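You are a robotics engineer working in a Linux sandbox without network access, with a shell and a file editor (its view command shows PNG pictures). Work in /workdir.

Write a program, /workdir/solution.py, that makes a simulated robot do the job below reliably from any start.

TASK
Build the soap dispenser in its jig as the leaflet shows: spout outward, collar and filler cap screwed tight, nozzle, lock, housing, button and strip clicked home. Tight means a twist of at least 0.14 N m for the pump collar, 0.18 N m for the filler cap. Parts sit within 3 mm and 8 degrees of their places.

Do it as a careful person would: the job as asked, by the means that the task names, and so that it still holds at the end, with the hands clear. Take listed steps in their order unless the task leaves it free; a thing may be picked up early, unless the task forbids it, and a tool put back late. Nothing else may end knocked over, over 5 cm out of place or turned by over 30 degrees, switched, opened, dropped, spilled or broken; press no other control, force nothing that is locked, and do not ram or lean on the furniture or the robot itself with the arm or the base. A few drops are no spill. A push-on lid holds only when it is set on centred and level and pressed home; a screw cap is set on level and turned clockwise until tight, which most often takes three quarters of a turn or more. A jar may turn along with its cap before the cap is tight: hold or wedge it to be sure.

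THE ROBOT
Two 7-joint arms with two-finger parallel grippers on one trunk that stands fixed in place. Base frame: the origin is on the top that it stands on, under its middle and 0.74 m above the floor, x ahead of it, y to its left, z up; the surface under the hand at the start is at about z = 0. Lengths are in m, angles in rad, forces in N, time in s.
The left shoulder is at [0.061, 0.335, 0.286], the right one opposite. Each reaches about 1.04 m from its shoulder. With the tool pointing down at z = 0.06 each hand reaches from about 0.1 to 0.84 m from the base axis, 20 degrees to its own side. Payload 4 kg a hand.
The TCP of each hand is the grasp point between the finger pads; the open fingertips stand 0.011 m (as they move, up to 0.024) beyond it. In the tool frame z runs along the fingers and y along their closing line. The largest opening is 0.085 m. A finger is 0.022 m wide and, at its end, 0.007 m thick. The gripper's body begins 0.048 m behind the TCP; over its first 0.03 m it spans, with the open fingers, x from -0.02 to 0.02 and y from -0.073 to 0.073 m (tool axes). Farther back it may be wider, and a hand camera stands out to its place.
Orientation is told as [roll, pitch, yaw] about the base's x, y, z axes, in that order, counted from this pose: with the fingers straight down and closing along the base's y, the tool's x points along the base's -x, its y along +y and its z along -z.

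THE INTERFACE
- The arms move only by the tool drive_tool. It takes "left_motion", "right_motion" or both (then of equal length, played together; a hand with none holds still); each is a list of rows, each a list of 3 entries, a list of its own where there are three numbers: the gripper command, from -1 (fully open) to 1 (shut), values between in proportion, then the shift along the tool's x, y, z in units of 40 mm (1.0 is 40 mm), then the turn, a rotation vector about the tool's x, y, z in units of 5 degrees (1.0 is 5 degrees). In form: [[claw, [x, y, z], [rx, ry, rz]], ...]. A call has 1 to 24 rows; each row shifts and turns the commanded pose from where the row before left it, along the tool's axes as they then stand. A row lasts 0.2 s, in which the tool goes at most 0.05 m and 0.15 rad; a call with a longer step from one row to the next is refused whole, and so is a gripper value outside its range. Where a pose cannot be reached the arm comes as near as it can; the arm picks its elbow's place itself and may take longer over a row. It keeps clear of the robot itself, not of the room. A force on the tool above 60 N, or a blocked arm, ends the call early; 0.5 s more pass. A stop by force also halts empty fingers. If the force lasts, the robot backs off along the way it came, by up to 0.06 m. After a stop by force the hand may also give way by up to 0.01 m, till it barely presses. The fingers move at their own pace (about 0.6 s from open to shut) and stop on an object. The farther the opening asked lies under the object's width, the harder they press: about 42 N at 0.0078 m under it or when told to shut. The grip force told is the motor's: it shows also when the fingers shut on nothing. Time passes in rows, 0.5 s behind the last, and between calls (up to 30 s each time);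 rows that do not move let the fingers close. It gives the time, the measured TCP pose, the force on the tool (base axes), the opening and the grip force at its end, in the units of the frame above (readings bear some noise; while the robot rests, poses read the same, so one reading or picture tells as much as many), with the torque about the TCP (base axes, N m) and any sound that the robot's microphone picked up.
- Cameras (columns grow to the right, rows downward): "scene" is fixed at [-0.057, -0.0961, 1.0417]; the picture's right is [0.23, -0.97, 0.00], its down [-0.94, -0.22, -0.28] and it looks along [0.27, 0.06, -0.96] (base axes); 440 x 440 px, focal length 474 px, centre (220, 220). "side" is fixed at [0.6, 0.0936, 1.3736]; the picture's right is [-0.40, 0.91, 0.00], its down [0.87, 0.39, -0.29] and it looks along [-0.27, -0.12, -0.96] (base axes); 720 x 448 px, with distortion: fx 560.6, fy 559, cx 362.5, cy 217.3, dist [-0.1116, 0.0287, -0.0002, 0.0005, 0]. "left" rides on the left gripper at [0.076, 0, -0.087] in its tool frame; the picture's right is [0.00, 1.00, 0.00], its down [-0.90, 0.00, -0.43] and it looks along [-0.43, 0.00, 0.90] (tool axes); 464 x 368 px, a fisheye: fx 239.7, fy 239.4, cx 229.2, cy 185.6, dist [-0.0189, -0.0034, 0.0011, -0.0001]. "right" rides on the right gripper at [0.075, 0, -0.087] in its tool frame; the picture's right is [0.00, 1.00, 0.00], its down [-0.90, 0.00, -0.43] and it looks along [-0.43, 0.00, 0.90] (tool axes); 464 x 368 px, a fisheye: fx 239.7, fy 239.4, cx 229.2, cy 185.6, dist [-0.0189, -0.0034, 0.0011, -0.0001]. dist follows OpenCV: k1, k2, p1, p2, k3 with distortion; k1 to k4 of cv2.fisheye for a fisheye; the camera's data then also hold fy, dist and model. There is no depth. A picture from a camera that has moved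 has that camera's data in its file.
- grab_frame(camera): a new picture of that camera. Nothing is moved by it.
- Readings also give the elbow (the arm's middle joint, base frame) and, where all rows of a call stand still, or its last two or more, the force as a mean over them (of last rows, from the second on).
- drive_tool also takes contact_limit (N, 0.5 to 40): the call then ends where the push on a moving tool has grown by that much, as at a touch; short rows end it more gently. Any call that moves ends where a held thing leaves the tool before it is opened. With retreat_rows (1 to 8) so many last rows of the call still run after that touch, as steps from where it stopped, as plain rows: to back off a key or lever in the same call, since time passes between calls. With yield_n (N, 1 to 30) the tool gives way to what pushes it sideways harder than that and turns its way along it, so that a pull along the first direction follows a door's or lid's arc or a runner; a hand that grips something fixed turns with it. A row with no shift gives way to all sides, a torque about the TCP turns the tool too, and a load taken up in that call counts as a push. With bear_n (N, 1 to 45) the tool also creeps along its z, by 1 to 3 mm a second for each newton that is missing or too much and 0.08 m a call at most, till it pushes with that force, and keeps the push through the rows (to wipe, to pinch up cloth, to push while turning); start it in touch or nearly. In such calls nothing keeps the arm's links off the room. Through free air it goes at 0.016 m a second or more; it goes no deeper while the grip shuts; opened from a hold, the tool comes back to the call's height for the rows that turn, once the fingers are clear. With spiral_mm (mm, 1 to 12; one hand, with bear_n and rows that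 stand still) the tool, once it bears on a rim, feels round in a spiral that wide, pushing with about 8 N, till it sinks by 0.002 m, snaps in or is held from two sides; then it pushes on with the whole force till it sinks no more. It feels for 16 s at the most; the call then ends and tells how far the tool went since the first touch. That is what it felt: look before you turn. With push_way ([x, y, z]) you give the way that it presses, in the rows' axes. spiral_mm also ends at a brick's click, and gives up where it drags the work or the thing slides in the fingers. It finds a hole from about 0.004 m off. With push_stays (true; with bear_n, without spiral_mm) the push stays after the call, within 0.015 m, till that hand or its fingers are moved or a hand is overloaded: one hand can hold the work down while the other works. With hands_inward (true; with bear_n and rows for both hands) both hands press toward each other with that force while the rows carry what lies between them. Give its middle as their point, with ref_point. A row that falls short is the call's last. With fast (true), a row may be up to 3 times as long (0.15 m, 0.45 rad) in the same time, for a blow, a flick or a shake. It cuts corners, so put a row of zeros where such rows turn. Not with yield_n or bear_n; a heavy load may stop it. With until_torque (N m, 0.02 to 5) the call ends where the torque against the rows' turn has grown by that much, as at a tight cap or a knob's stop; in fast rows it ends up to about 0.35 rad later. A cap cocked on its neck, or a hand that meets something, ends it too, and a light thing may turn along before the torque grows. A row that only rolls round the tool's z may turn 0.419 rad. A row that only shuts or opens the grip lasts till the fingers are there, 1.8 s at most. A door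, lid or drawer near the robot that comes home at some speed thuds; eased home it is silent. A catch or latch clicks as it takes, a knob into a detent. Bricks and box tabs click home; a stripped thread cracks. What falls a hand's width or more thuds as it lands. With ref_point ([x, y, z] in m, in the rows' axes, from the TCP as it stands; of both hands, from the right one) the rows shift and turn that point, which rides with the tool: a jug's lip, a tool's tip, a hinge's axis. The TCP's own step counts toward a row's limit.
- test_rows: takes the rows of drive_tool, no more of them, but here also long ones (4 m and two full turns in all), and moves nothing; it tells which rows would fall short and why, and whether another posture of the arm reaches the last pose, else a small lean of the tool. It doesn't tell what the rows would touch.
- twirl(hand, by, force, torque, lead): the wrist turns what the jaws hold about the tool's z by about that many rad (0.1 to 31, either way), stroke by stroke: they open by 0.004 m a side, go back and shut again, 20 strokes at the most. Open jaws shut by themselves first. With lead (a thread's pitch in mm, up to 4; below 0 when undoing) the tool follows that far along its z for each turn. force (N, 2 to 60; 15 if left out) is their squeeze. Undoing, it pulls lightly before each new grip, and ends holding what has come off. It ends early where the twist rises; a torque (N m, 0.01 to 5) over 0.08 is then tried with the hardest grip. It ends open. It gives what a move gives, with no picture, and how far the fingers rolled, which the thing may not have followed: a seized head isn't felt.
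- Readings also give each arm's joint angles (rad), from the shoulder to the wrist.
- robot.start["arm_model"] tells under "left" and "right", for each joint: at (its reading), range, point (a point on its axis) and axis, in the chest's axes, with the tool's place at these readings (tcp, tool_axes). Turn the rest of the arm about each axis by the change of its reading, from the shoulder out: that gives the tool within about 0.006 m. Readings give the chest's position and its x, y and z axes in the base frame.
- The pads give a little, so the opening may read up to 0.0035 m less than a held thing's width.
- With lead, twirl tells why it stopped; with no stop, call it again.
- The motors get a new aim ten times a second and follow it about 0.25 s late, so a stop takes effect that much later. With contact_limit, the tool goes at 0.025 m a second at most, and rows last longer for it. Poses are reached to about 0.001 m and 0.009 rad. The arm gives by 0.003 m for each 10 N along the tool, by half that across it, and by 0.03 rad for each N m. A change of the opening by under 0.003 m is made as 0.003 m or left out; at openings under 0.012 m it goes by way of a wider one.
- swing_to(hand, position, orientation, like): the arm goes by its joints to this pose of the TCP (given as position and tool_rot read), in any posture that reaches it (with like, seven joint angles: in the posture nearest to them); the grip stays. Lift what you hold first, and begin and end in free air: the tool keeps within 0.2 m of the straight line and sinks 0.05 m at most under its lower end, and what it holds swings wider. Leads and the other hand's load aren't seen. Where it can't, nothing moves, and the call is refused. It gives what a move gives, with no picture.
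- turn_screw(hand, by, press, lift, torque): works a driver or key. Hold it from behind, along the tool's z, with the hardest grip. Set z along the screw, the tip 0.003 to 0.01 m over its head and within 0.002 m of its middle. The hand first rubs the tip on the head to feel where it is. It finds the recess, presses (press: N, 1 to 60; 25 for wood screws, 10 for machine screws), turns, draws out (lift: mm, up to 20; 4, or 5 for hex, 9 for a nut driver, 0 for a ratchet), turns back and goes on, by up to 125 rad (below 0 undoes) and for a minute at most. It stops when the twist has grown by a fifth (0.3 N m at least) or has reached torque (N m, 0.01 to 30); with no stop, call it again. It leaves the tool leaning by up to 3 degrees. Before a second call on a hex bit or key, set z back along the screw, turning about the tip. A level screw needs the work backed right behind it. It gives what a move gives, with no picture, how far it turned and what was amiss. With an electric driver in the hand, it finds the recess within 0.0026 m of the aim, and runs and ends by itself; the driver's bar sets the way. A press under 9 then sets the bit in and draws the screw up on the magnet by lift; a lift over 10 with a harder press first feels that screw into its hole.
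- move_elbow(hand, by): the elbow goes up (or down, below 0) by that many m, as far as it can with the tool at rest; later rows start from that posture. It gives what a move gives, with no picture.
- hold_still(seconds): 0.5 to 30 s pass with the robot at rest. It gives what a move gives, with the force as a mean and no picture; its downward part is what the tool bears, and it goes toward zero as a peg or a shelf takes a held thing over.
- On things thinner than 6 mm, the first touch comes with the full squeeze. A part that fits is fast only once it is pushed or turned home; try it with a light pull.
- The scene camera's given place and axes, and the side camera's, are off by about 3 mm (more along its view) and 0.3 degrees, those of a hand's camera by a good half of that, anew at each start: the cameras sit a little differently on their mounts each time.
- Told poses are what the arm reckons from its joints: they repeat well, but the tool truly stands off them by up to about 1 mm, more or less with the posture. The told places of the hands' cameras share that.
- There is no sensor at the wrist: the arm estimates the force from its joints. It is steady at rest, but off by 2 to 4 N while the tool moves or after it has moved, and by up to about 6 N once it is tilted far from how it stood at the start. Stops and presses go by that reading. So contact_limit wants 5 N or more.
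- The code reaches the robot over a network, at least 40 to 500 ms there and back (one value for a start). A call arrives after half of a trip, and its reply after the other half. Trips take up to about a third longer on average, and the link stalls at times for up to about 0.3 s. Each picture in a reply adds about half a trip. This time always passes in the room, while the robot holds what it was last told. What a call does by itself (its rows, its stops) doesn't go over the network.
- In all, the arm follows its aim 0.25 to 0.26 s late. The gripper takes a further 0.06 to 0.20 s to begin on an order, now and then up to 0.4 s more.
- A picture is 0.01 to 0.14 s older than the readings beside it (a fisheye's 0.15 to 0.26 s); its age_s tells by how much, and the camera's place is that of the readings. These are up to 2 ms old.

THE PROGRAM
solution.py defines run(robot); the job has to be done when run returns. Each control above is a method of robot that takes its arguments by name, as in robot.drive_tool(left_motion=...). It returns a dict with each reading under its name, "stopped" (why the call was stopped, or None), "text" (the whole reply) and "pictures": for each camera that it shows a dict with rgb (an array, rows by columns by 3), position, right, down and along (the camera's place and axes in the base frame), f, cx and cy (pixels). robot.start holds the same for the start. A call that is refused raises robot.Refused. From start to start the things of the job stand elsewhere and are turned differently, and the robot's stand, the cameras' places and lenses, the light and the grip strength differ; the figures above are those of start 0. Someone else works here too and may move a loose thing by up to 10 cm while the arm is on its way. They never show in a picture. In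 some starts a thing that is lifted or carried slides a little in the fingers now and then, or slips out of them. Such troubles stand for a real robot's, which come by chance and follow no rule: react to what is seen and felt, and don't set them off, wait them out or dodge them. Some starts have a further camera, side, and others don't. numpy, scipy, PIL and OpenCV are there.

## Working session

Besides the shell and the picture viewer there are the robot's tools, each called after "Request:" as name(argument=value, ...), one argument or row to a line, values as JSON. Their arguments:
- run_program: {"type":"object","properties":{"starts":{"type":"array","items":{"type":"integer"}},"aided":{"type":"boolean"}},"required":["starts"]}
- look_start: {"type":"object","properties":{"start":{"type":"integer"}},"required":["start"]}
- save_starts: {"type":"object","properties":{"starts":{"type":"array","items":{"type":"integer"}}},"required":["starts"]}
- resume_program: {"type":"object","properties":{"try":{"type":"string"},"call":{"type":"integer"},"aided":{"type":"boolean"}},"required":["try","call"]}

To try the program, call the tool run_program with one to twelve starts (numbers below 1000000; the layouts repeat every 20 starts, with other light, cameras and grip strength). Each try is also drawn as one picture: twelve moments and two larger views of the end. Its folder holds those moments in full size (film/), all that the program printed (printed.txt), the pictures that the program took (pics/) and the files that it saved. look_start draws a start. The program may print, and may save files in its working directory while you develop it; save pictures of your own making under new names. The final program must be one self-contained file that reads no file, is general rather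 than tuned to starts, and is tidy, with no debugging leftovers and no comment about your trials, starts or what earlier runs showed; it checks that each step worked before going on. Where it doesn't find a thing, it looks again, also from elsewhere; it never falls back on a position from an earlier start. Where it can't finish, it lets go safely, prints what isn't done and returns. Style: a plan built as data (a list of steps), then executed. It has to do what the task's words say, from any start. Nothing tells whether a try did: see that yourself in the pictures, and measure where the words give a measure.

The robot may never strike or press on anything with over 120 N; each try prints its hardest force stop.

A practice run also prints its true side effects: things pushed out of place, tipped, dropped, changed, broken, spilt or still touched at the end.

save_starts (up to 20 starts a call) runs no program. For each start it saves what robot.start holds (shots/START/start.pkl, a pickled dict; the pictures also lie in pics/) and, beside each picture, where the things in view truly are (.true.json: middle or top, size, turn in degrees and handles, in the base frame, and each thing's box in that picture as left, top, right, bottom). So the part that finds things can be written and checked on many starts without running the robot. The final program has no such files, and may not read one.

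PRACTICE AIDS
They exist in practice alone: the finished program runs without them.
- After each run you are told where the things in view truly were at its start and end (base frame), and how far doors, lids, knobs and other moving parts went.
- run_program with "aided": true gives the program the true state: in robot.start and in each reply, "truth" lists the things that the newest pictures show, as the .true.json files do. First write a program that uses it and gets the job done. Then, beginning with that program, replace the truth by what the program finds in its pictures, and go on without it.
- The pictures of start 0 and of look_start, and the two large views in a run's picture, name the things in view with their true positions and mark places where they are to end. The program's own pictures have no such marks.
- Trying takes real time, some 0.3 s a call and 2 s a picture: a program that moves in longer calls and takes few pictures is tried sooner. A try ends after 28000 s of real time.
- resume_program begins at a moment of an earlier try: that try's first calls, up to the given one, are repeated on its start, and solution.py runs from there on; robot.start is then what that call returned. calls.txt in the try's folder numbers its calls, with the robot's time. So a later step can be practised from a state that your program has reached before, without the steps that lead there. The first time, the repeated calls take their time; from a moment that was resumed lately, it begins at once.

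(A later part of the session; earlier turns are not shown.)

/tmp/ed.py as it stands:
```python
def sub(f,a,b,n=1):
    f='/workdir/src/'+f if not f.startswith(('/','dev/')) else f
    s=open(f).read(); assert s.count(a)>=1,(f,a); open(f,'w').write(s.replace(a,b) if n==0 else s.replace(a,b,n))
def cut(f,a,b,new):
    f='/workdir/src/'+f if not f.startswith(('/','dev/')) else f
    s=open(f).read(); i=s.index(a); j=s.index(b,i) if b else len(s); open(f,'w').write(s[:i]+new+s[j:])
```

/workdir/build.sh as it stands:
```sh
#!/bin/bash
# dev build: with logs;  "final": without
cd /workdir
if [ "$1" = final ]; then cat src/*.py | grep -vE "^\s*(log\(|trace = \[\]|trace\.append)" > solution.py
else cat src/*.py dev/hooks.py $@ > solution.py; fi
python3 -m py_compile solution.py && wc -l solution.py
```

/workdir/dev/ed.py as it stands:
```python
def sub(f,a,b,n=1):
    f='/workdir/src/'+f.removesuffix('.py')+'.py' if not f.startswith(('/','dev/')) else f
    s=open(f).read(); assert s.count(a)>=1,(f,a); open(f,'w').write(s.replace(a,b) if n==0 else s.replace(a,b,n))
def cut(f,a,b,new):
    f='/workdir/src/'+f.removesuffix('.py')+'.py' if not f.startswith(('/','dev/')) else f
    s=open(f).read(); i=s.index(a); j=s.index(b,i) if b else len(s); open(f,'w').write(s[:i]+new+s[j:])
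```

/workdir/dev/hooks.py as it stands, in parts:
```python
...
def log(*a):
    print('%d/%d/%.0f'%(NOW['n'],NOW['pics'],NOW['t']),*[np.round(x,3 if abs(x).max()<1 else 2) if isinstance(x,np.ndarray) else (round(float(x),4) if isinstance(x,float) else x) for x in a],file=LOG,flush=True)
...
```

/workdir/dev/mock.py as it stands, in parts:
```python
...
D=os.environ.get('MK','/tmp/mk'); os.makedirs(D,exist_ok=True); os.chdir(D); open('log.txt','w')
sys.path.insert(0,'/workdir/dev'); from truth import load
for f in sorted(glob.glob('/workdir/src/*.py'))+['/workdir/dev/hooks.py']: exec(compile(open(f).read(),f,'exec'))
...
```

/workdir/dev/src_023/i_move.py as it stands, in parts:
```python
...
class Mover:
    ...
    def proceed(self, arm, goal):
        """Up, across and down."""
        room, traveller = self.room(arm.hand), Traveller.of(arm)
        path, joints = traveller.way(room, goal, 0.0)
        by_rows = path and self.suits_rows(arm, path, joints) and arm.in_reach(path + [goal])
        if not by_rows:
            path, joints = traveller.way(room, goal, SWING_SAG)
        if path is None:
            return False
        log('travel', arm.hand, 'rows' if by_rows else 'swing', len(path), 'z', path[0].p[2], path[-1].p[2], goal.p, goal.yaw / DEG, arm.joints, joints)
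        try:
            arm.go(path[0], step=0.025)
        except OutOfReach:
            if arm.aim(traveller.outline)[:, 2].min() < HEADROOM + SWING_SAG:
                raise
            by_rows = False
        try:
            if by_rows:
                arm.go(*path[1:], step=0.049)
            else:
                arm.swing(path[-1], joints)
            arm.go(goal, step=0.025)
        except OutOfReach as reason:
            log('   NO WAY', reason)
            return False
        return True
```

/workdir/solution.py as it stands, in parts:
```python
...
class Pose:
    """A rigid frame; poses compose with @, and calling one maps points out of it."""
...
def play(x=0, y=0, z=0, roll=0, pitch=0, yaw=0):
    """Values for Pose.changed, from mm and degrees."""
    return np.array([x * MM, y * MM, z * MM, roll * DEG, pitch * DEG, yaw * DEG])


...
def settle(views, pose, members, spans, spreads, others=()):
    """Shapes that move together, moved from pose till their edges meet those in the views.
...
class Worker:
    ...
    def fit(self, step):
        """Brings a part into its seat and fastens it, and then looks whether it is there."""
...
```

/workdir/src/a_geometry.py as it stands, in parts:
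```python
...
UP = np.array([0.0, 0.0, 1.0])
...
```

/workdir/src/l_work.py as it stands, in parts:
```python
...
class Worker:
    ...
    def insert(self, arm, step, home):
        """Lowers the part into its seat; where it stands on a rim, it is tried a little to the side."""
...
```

```bash
cd /workdir && sed -n 1900,2243p solution.py
```

```text
        bench.astray.pop(part, None)
        bench.upset.add(part)
        return True

    def beside_jig(self, arm, over):
        """A view of a seat and of the load, which hangs over the mat beside the jig, turned as it is over the seat."""
        board, reach = self.bench.board, 0.075 + length(arm.load.part.shape.high[:2])
        near = np.sign(arm.aim.p[0] - board.p[0])
        poses = [Pose([board.p[0] + side * reach, over.p[1], rise], over.R).moved(-back * over.R[:, 0])
                 for side, rise, back in product((near, -near), np.arange(0.05, 0.2, 0.015), (0.04, 0.0))]
        return self.look_from(arm, poses) or self.overhead(arm, over.p, over.yaw, 0.085)

    def seat(self, view, step, others):
        """A part's pose in its seat, by the edges of the assembly and then by those of the part that takes it."""
        bench = self.bench
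        others = [(BOARD, bench.board)] + others
        plate, fit = settle([view], bench.plate, bench.assembly(), play(2, 2, yaw=0.9), play(2, 2, 1, yaw=1.1), others)
        if fit.support < 0.2:
            raise Trouble("the assembly does not look as it should")
        bench.plate = Pose(plate.p * [1, 1, 0], plate.R)
        if step.host:
            home = bench.seated[step.host]
            others += [(shape, plate @ pose) for shape, pose in bench.assembly() if shape is not step.host.shape]
            host, fit = settle([view], plate @ home, [(step.host.shape, Pose())],
                               play(), play(0.5, 0.5, yaw=0.3), others)
            plate = host @ home.inv()
        return Pose(plate(step.seat.p) * [1, 1, 0] + UP * step.seat.p[2], plate.R)

    def in_place(self, views, step):
        """Whether the jig has changed, since it was last recorded, where a part shows in its seat, if it does."""
        part, home = step.part, self.bench.plate @ step.seat
        changed = []
        for view, before in zip(views, self.record):
            tracing = Tracing(view, home, [(part.shape, Pose())], self.bench.fixtures(), spacing=1.5)
            near = cv2.dilate(view.changes(before), np.ones((3, 3), np.uint8))
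            changed += list(view.lookup(near, view.project(home(tracing.points))) > 0)
        return len(changed) < 20 or np.mean(changed) > 0.25

    def confirm(self, step):
        """Records the jig with a part in its seat, unless the part is missed there and found somewhere else."""
        bench, part, views = self.bench, step.part, self.view_jig()
        del bench.seated[part]
        if not self.in_place(views, step):
            bench.drop(part, bench.plate(step.seat.p))
            if self.search(part, surveys=1) and not bench.lies_in(step):
                raise Trouble("it is not in its seat")
        bench.loose.pop(part, None)
        bench.astray.pop(part, None)
        bench.seated[part], self.record = step.seat, views


def in_hand(view, load, spans, spreads):
    """A load as the view shows it, moved along and about its own axes, and how well it fits."""
    pose, fit = settle([view], view.tool @ load.pose, [(load.part.shape, Pose())], spans, spreads)
    return Load(load.part, view.tool.inv() @ pose, load.width), fit.support


def spun(view, bench, load):
    """A load, turned as its outline against the mat shows it if it is one that can spin in the fingers."""
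    if not load.part.spins:
        return load
    spotter = Spotter(view, bench)
    poses = [load.pose.changed(play(yaw=turn)) for turn in sorted(range(-36, 37, 2), key=abs)]
    rough = max(poses, key=lambda pose: spotter.filling(load.part, view.tool @ pose))
    return in_hand(view, Load(load.part, rough, load.width), play(), play(0.2, 0.2, 0.2, yaw=3))[0]


# ---------------------------------------------------------------- fitting the parts

CLICK_FORCE = 30.0
TWIST = 0.33
NUDGES = np.array([(0, 0, 0), (0, 1, 0), (0, -1, 0), (1, 0, 0), (-1, 0, 0),
                   (1, 1.5, 0), (-1, -1.5, 0), (1, -1.5, 0), (-1, 1.5, 0), (0, 2.8, 0), (0, -2.8, 0)]) * MM
ATTEMPTS = 12


class Step:
    """One part and how it is fastened; lengths in mm.

    at: its underside's place on the plate; meets: the height above that at which it can first touch;
    free: the height down to which it goes without force; host: the part that takes it;
    feel: the push, in N, that shows that it is held up; spread: how far the jaws open to let it go;
    lead: its thread's pitch.
    """

    def __init__(self, part, how, at, meets, free, host=None, feel=11.0, spread=12, lead=0.0):
        self.part, self.how, self.host, self.feel, self.lead = part, how, host, feel, lead
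        self.seat = Pose(np.array(at) * MM)
        self.meets, self.free, self.spread = meets * MM, free * MM, spread * MM


class Worker:
    """Carries out the steps."""

    def __init__(self, robot):
        self.rig, self.bench = Rig(robot), Bench()
        self.mover = Mover(self.rig, self.bench)
        self.scout, self.planner = Scout(self.mover), Planner(self.mover)
        self.regrips = []

    def persist(self, what, action, *arguments):
        """Tries an action till it works; each new attempt begins with free hands."""
        for attempt in range(ATTEMPTS):
            try:
                if attempt:
                    self.free_hands()
                action(*arguments)
                return True
            except Trouble as trouble:
                print(f"{what}: {trouble}")
        return False

    def free_hands(self):
        """Lifts the hands clear, and sets down what they hold."""
        for arm in self.rig.arms.values():
            arm.rest()
            arm.aim = arm.pose
            if arm.load and not arm.holds:
                self.abandon(arm, 0.0)
            self.mover.rise(arm, 0.13 - arm.aim.p[2])
            if arm.load:
                self.set_aside(arm)

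    def set_aside(self, arm):
        """Sets a load down on a roomy spot or, if there is none, gently on whatever lies below it."""
        for lean in (righting(arm.load, 0.0) or 0.0, *LEANS):
            hold = setting_down(arm.load, lean)[0]
            goal = hold and self.planner.landing(Traveller.of(arm), hold)[1]
            if goal:
                self.put(arm, goal)
                return
        self.lower(arm, arm.aim, -arm.aim.p[2], 3.5)
        self.abandon(arm, 0.08)

    def abandon(self, arm, rise):
        """Opens the hand and notes where its load is to be looked for."""
        self.bench.drop(arm.load.part, (arm.pose @ arm.load.pose)(arm.load.part.shape.middle))
        self.let_go(arm, arm.load.width + 0.012, rise)

    def withdraw(self):
        self.free_hands()
        for hand in SIDES:
            self.mover.park(hand)

    def fit(self, step):
        """Brings a part into its seat and fastens it, and then looks whether it is there."""
        if step.part not in self.bench.seated:
            arm = self.fetch(step)
            if arm:
                home = self.insert(arm, step, self.line_up(arm, step))
                getattr(self, step.how)(arm, step, home)
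            self.bench.seated[step.part] = step.seat
        self.scout.confirm(step)
        self.planner.tried.clear()

    def fetch(self, step):
        """The arm that holds a part ready for its seat, after standing it up or freeing it if need be.

        None if the part has fallen into its seat and needs no fastening.
        """
        bench, scout, planner = self.bench, self.scout, self.planner
        for _ in range(8):
            scout.find(step.part)
            if step.how == "leave" and bench.lies_in(step):
                del bench.loose[step.part]
                return None
            seat = bench.plate @ step.seat
            rough = planner.choose(step.part, seat, SIDES)
            if rough is None:
                scout.review(scout.nearer_arm(bench.loose[step.part].p), step.part)
                raise Trouble("the fingers cannot get at it")
            arm = self.mover.take(rough.hand)
            if not scout.inspect(arm, rough.load.part, rough.tool.yaw) or step.part not in bench.loose:
                continue
            grip = planner.choose(step.part, seat, [arm.hand])
            if grip is None or grip.load.part is not rough.load.part or bench.lies_in(step) and step.how == "leave":
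                planner.tried.append((arm.hand, rough.tool))
                continue
            self.pick(self.mover.take(arm.hand), grip)
            if grip.landing is None:
                return arm
            self.put(arm, grip.landing)
        raise Trouble("it could not be made ready")

    def pick(self, arm, grip):
        bench, part, width = self.bench, grip.load.part, grip.load.width
        self.planner.tried.append((arm.hand, grip.tool))
        arm.jaws(grip.opening)
        clear = max(0.04, HEADROOM + 0.004 - lowest(grip.tool, width)[0])
        self.mover.travel(arm, self.mover.over(arm, grip.tool, clear))
        arm.go(grip.tool, step=0.005, contact_limit=10)
        arm.jaws(max(0.0, width - (min(part.squeeze, 0.0034) if grip.landing else part.squeeze)))
        load, support = Load(part, grip.load.pose.moved(arm.pose.inv()(grip.tool.p) * [1, 0, 1]), width), 1.0
        if arm.grips(width) and grip.landing is None:
            view = arm.look()
            load, support = in_hand(view, spun(view, bench, load), play(y=1.5), play(0.3, 0.5, 0.7))
        if not arm.grips(width) or support < 0.15:
            if arm.holds and not arm.grips(width) and part.mirrors:
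                self.scout.refuted[part] = bench.loose[part].R[:, 2]
            self.let_go(arm, grip.opening, clear)
            raise Trouble("the fingers did not close on it as expected")
        del bench.loose[part]
        self.scout.refuted.pop(part, None)
        arm.load, arm.clicked = load, False
        self.mover.rise(arm, 0.02)

    def put(self, arm, goal):
        """Lowers a load till the mat bears it, and lets go."""
        part, pose = arm.load.part, goal @ arm.load.pose
        self.planner.tried.append((arm.hand, goal))
        self.mover.travel(arm, goal.raised(LANDING_HEIGHT))
        self.lower(arm, goal, -0.008, 3.5)
        self.ease(arm)
        self.bench.loose[part] = part.dropped(pose)
        self.let_go(arm, arm.width + 0.014, goal.p[2] + APPROACH - arm.aim.p[2])

    @staticmethod
    def ease(arm):
        """Takes the push off."""
        arm.go(Pose(arm.pose.p - UP * MM, arm.pose.R).at_least(arm.aim.p[2]), step=0.004)

    def let_go(self, arm, opening, rise):
        arm.load = None
        arm.jaws(opening)
        self.mover.rise(arm, rise)

    def line_up(self, arm, step):
        """Brings the part just over its seat, and gives the tool's pose at which it is home."""
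        def seat_in(view):
            return self.scout.seat(view, step, [(step.part.shape, view.tool @ arm.load.pose)])

        view = self.scout.beside_jig(arm, self.bench.plate @ step.seat @ arm.load.pose.inv())
        seen, support = in_hand(view, spun(view, self.bench, arm.load), play(y=4), play(0.8, 0.5, 0.4))
        if support > 0.27 and length((seen.pose.p - arm.load.pose.p)[::2]) < 0.0015:
            arm.load.pose = arm.load.pose.towards(seen.pose, 0.6)
        elif self.regrips.count(step) < 2:
            self.regrips.append(step)
            raise Trouble("it seems to have shifted in the fingers")
        seat = seat_in(view)
        self.mover.travel(arm, (seat @ arm.load.pose.inv()).raised(step.meets + 0.006))
        view = arm.look()
        arm.load = spun(view, self.bench, arm.load)
        again = seat_in(view)
        return seat.towards(again, 0.6) @ arm.load.pose.inv()

    @staticmethod
    def lower(arm, home, depth, most, stride=0.002, steady=False):
        """Lowers the aim step by step to a depth, till the push grows too much or a catch clicks; gives the height.

        A push bends the arm aside; if steady, the aim makes up for that.
        """
        idle, height = arm.force[2], arm.aim.p[2] - home.p[2]
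        while height > depth + 1e-4 and arm.force[2] - idle < most and not arm.clicked:
            height = max(depth, height - stride)
            shift = np.clip((arm.aim.p - arm.pose.p) * [1, 1, 0], -0.004, 0.004)
            tilt = np.clip(turn_vector(arm.aim.R @ arm.pose.R.T) * [1, 1, 0], -0.04, 0.04)
            arm.go(Pose(home.p + steady * shift + UP * height, rot_about(steady * tilt) @ home.R), step=0.001)
            if steady and arm.pose.p[2] < home.p[2] - 0.002:
                break
        return arm.pose.p[2] - home.p[2]

    def insert(self, arm, step, home):
        """Lowers the part into its seat; where it stands on a rim, it is tried a little to the side."""
        for nudge in NUDGES:
            aim = home.moved(nudge)
            arm.go(aim.raised(arm.aim.p[2] - aim.p[2]), step=0.001)
            height = self.lower(arm, aim, step.free - 0.003, step.feel, 0.002 + 0.001 * (step.feel > 8))
            if arm.clicked or height < min(step.free + 0.0025, step.meets - 0.0015):
                return aim
            arm.go(aim.raised(height + 0.003), step=0.004)
        raise Trouble("it does not go into its seat")

    def leave(self, arm, step, home):
        self.ease(arm)
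        self.let_go(arm, step.part.width + step.spread, 0.04)

    def press(self, arm, home):
        """Pushes straight down from where the hand is till a catch clicks."""
        self.lower(arm, Pose([*arm.pose.p[:2], home.p[2]], home.R), -0.022, CLICK_FORCE, steady=True)

    def click(self, arm, step, home):
        """Pushes the part home in the grip or, if it slides in the grip, with the fingertips."""
        self.press(arm, home)
        self.bench.drop(step.part, home.p)
        self.leave(arm, step, home)
        if not arm.clicked:
            opening = max(0.0, step.part.width - 0.028)
            top = Pose([*home.p[:2], step.seat.p[2] + step.part.shape.high[2] + tip_depth(opening)], home.R)
            arm.go(top.raised(step.meets + 0.01), step=0.01)
            arm.jaws(opening)
            self.press(arm, top)
            arm.go(top.raised(0.03), step=0.005)
        if not arm.clicked:
            raise Trouble("it does not click home")

    def twirl(self, arm, **how):
        reply = self.rig.call("twirl", hand=arm.hand, force=20, **how)
        arm.aim = arm.pose
        return abs(reply["fingers rolled"]), "twist" in (reply["stopped"] or "")

    def screw(self, arm, step, home):
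        """Turns the part till it is tight; one that jams early is cocked, and is undone again."""
        load, arm.load, thread = arm.load, None, 2 * np.pi * step.free / MM / step.lead
        self.bench.drop(step.part, home.p)
        turned, tight = 0.0, False
        while not tight and turned < 2.5 * thread:
            more, tight = self.twirl(arm, by=24, torque=TWIST, lead=step.lead)
            turned += max(more, 1.0)
        if tight and turned < 0.6 * thread:
            self.twirl(arm, by=-turned - np.pi, lead=-step.lead)
            tight = False
        self.let_go(arm, load.width + step.spread, 0.04)
        if not tight:
            raise Trouble("it does not screw down tight")


# ---------------------------------------------------------------- the job

PLAN = [
    Step(SEAL, "leave", (0, 9.6, 14), meets=8, free=7, spread=3.1),
    Step(LOCK, "click", (0, -113.4, 14), meets=12.6, free=7),
    Step(NOZZLE, "click", (0, 112.8, 14), meets=9, free=5),
    Step(BODY, "leave", (0, 70.3, 14), meets=12.2, free=0),
    Step(VALVE, "leave", (0, 70.3, 19), meets=35, free=25, host=BODY),
    Step(SPRING, "leave", (0, 70.3, 22), meets=32, free=22, host=BODY, feel=6),
    Step(PISTON, "leave", (0, 70.3, 43), meets=11, free=0, host=BODY),
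    Step(COLLAR, "screw", (0, 70.3, 43), meets=28, free=6, host=PISTON, lead=2.0),
    Step(HOUSING, "click", (0, 70.3, 14), meets=25, free=2),
    Step(BUTTON, "click", (0, 70.3, 72.5), meets=11, free=1, host=PISTON),
    Step(TANK, "leave", (0, -32.4, 24), meets=13.4, free=0, feel=5),
    Step(STRIP, "click", (0, -9.8, 64), meets=4.3, free=1, host=TANK),
    Step(SIEVE, "leave", (0, -73.9, 66.3), meets=13, free=0, host=TANK),
    Step(CAP, "screw", (0, -73.9, 72.5), meets=15, free=5.5, host=TANK, lead=2.5),
]


def run(robot):
    worker = Worker(robot)
    todo = list(PLAN)
    if worker.persist("arms", worker.mover.draw_in) and worker.persist("jig", worker.scout.get_bearings):
        while todo and worker.persist(todo[0].part.name, worker.fit, todo[0]):
            todo.pop(0)
    worker.persist("hands", worker.withdraw)
    print("Not done: " + ", ".join(step.part.name for step in todo) if todo else "The dispenser is built.")
```

```bash
cd /workdir && cat > /tmp/unused.py <<'E'
import ast,sys,re
src=open('solution.py').read(); t=ast.parse(src)
names=[n.id for n in ast.walk(t) if isinstance(n,ast.Name) and isinstance(n.ctx,ast.Load)]+[n.attr for n in ast.walk(t) if isinstance(n,ast.Attribute) and isinstance(n.ctx,ast.Load)]
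S=set(names)
for n in t.body:
    if isinstance(n,(ast.Import,ast.ImportFrom)):
        for a in n.names:
            if (a.asname or a.name) not in S: print('import',a.name)
    if isinstance(n,ast.Assign):
        for x in ast.walk(n):
            if isinstance(x,ast.Name) and isinstance(x.ctx,ast.Store) and x.id not in S: print('global',x.id)
for f in ast.walk(t):
    if isinstance(f,(ast.FunctionDef,ast.ClassDef)) and f.name not in S and not f.name.startswith('__'): print('def',f.name)
    if isinstance(f,ast.FunctionDef):
        L={n.id for n in ast.walk(f) if isinstance(n,ast.Name) and isinstance(n.ctx,ast.Load)}
        for n in ast.walk(f):
            if isinstance(n,ast.Name) and isinstance(n.ctx,ast.Store) and n.id not in L and n.id!='_': print('local',f.name,n.id,n.lineno)
            if isinstance(n,ast.ExceptHandler) and n.name and n.name not in L: print('exc',f.name,n.name,n.lineno)
        for a in f.args.args:
            if a.arg not in L and a.arg!='self': print('arg',f.name,a.arg)
for n in ast.walk(t):
    if isinstance(n,ast.Attribute) and isinstance(n.ctx,ast.Store) and n.attr not in S: print('attr',n.attr)
E
python3 /tmp/unused.py; grep -n "^# ---" -B2 solution.py | head -60; grep -n "reason\|host, fit" src/*.py; grep -n "field" src/*.py
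```

```text
def run
exc proceed reason 1515
exc proceed reason 1524
arg leave home
def click
def screw
24-
25-
26:# ---------------------------------------------------------------- geometry
--
117-    """Tool axes for fingers that point down, leant about their closing line."""
118-    return rot_z(yaw) @ rot_y(lean) @ DOWN_FRAME
119:# ---------------------------------------------------------------- the arms and the room
--
275-
276-
277:# ---------------------------------------------------------------- driving
--
399-
400-
401:# ---------------------------------------------------------------- shapes
--
556-
557-
558:# ---------------------------------------------------------------- cameras and edge fitting
--
772-
773-
774:# ---------------------------------------------------------------- the workplace and the kit, in mm
--
891-
892-
893:# ---------------------------------------------------------------- what is known of the workplace
--
955-
956-
957:# ---------------------------------------------------------------- finding the jig and the leaflet
--
1044-
1045-
1046:# ---------------------------------------------------------------- telling the loose parts by outline and colour
--
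1229-
1230-
1231:# ---------------------------------------------------------------- a part that may lie any way up
--
1329-
1330-
1331:# ---------------------------------------------------------------- getting about
--
1527-
1528-
1529:# ---------------------------------------------------------------- choosing grips
--
1731-
1732-
1733:# ---------------------------------------------------------------- looking
--
1965-
1966-
1967:# ---------------------------------------------------------------- fitting the parts
--
2214-
2215-
2216:# ---------------------------------------------------------------- the job
src/i_move.py:188:        except OutOfReach as reason:
src/i_move.py:189:            log('   NO WAY UP', reason)
src/i_move.py:198:        except OutOfReach as reason:
src/i_move.py:199:            log('   NO WAY', reason)
src/k_scout.py:197:            host, fit = settle([view], plate @ home, [(step.host.shape, Pose())],
src/a_geometry.py:2:from dataclasses import dataclass, field
src/h_find.py:155:        field = window(self.marks, corner - reach, np.add(mask.shape, 2 * reach))
src/h_find.py:156:        _, merit, _, at = cv2.minMaxLoc(cv2.matchTemplate(field, kernel, cv2.TM_CCORR))
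```

```bash
cd /workdir && cp -r src dev/src_030 && python3 - <<'E'
import sys
sys.path.insert(0,'/workdir/dev')
from ed import *
sub('a_geometry','from dataclasses import dataclass, field','from dataclasses import dataclass')
sub('i_move',"""        except OutOfReach as reason:
            log('   NO WAY UP', reason)""","""        except OutOfReach:
            log('   NO WAY UP')""")
sub('i_move',"""        except OutOfReach as reason:
            log('   NO WAY', reason)""","""        except OutOfReach:
            log('   NO WAY')""")
s=open('src/b_arm.py').read()
open('src/b_arm.py','w').write('\n\n'+s.lstrip('\n'))
E
sed -n 194,203p src/k_scout.py; head -4 src/b_arm.py; tail -3 src/a_geometry.py
```

```text
        if step.host:
            home = bench.seated[step.host]
            others += [(shape, plate @ pose) for shape, pose in bench.assembly() if shape is not step.host.shape]
            host, fit = settle([view], plate @ home, [(step.host.shape, Pose())],
                               play(), play(0.5, 0.5, yaw=0.3), others)
            log('   host', fit.values * 1000, 'sup', fit.support, fit.count)
            plate = host @ home.inv()
        return Pose(plate(step.seat.p) * [1, 1, 0] + UP * step.seat.p[2], plate.R)

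    def in_place(self, views, step):


# ---------------------------------------------------------------- the arms and the room

def pointing_down(yaw, lean=0.0):
    """Tool axes for fingers that point down, leant about their closing line."""
    return rot_z(yaw) @ rot_y(lean) @ DOWN_FRAME
```

```bash
cd /workdir && python3 - <<'E'
import sys
sys.path.insert(0,'/workdir/dev')
from ed import *
sub('k_scout',"""            host, fit = settle([view], plate @ home, [(step.host.shape, Pose())],
                               play(), play(0.5, 0.5, yaw=0.3), others)
            log('   host', fit.values * 1000, 'sup', fit.support, fit.count)
""","""            host, _ = settle([view], plate @ home, [(step.host.shape, Pose())],
                             play(), play(0.5, 0.5, yaw=0.3), others)
""")
E
./build.sh final && python3 /tmp/unused.py; awk 'length>120' solution.py; grep -n "log\b\|truth\|open(\|trace\b" solution.py; cp solution.py dev/final_a.py
```

```text
2245 solution.py
def run
arg leave home
def click
def screw
589:        red, green, blue = np.moveaxis(np.log(cv2.GaussianBlur(self.image, (0, 0), 0.7) + 12), 2, 0)
1201:                miss = colour_miss(part, tones) + 0.1 * abs(np.log(area / size[1] / size[2]))
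```

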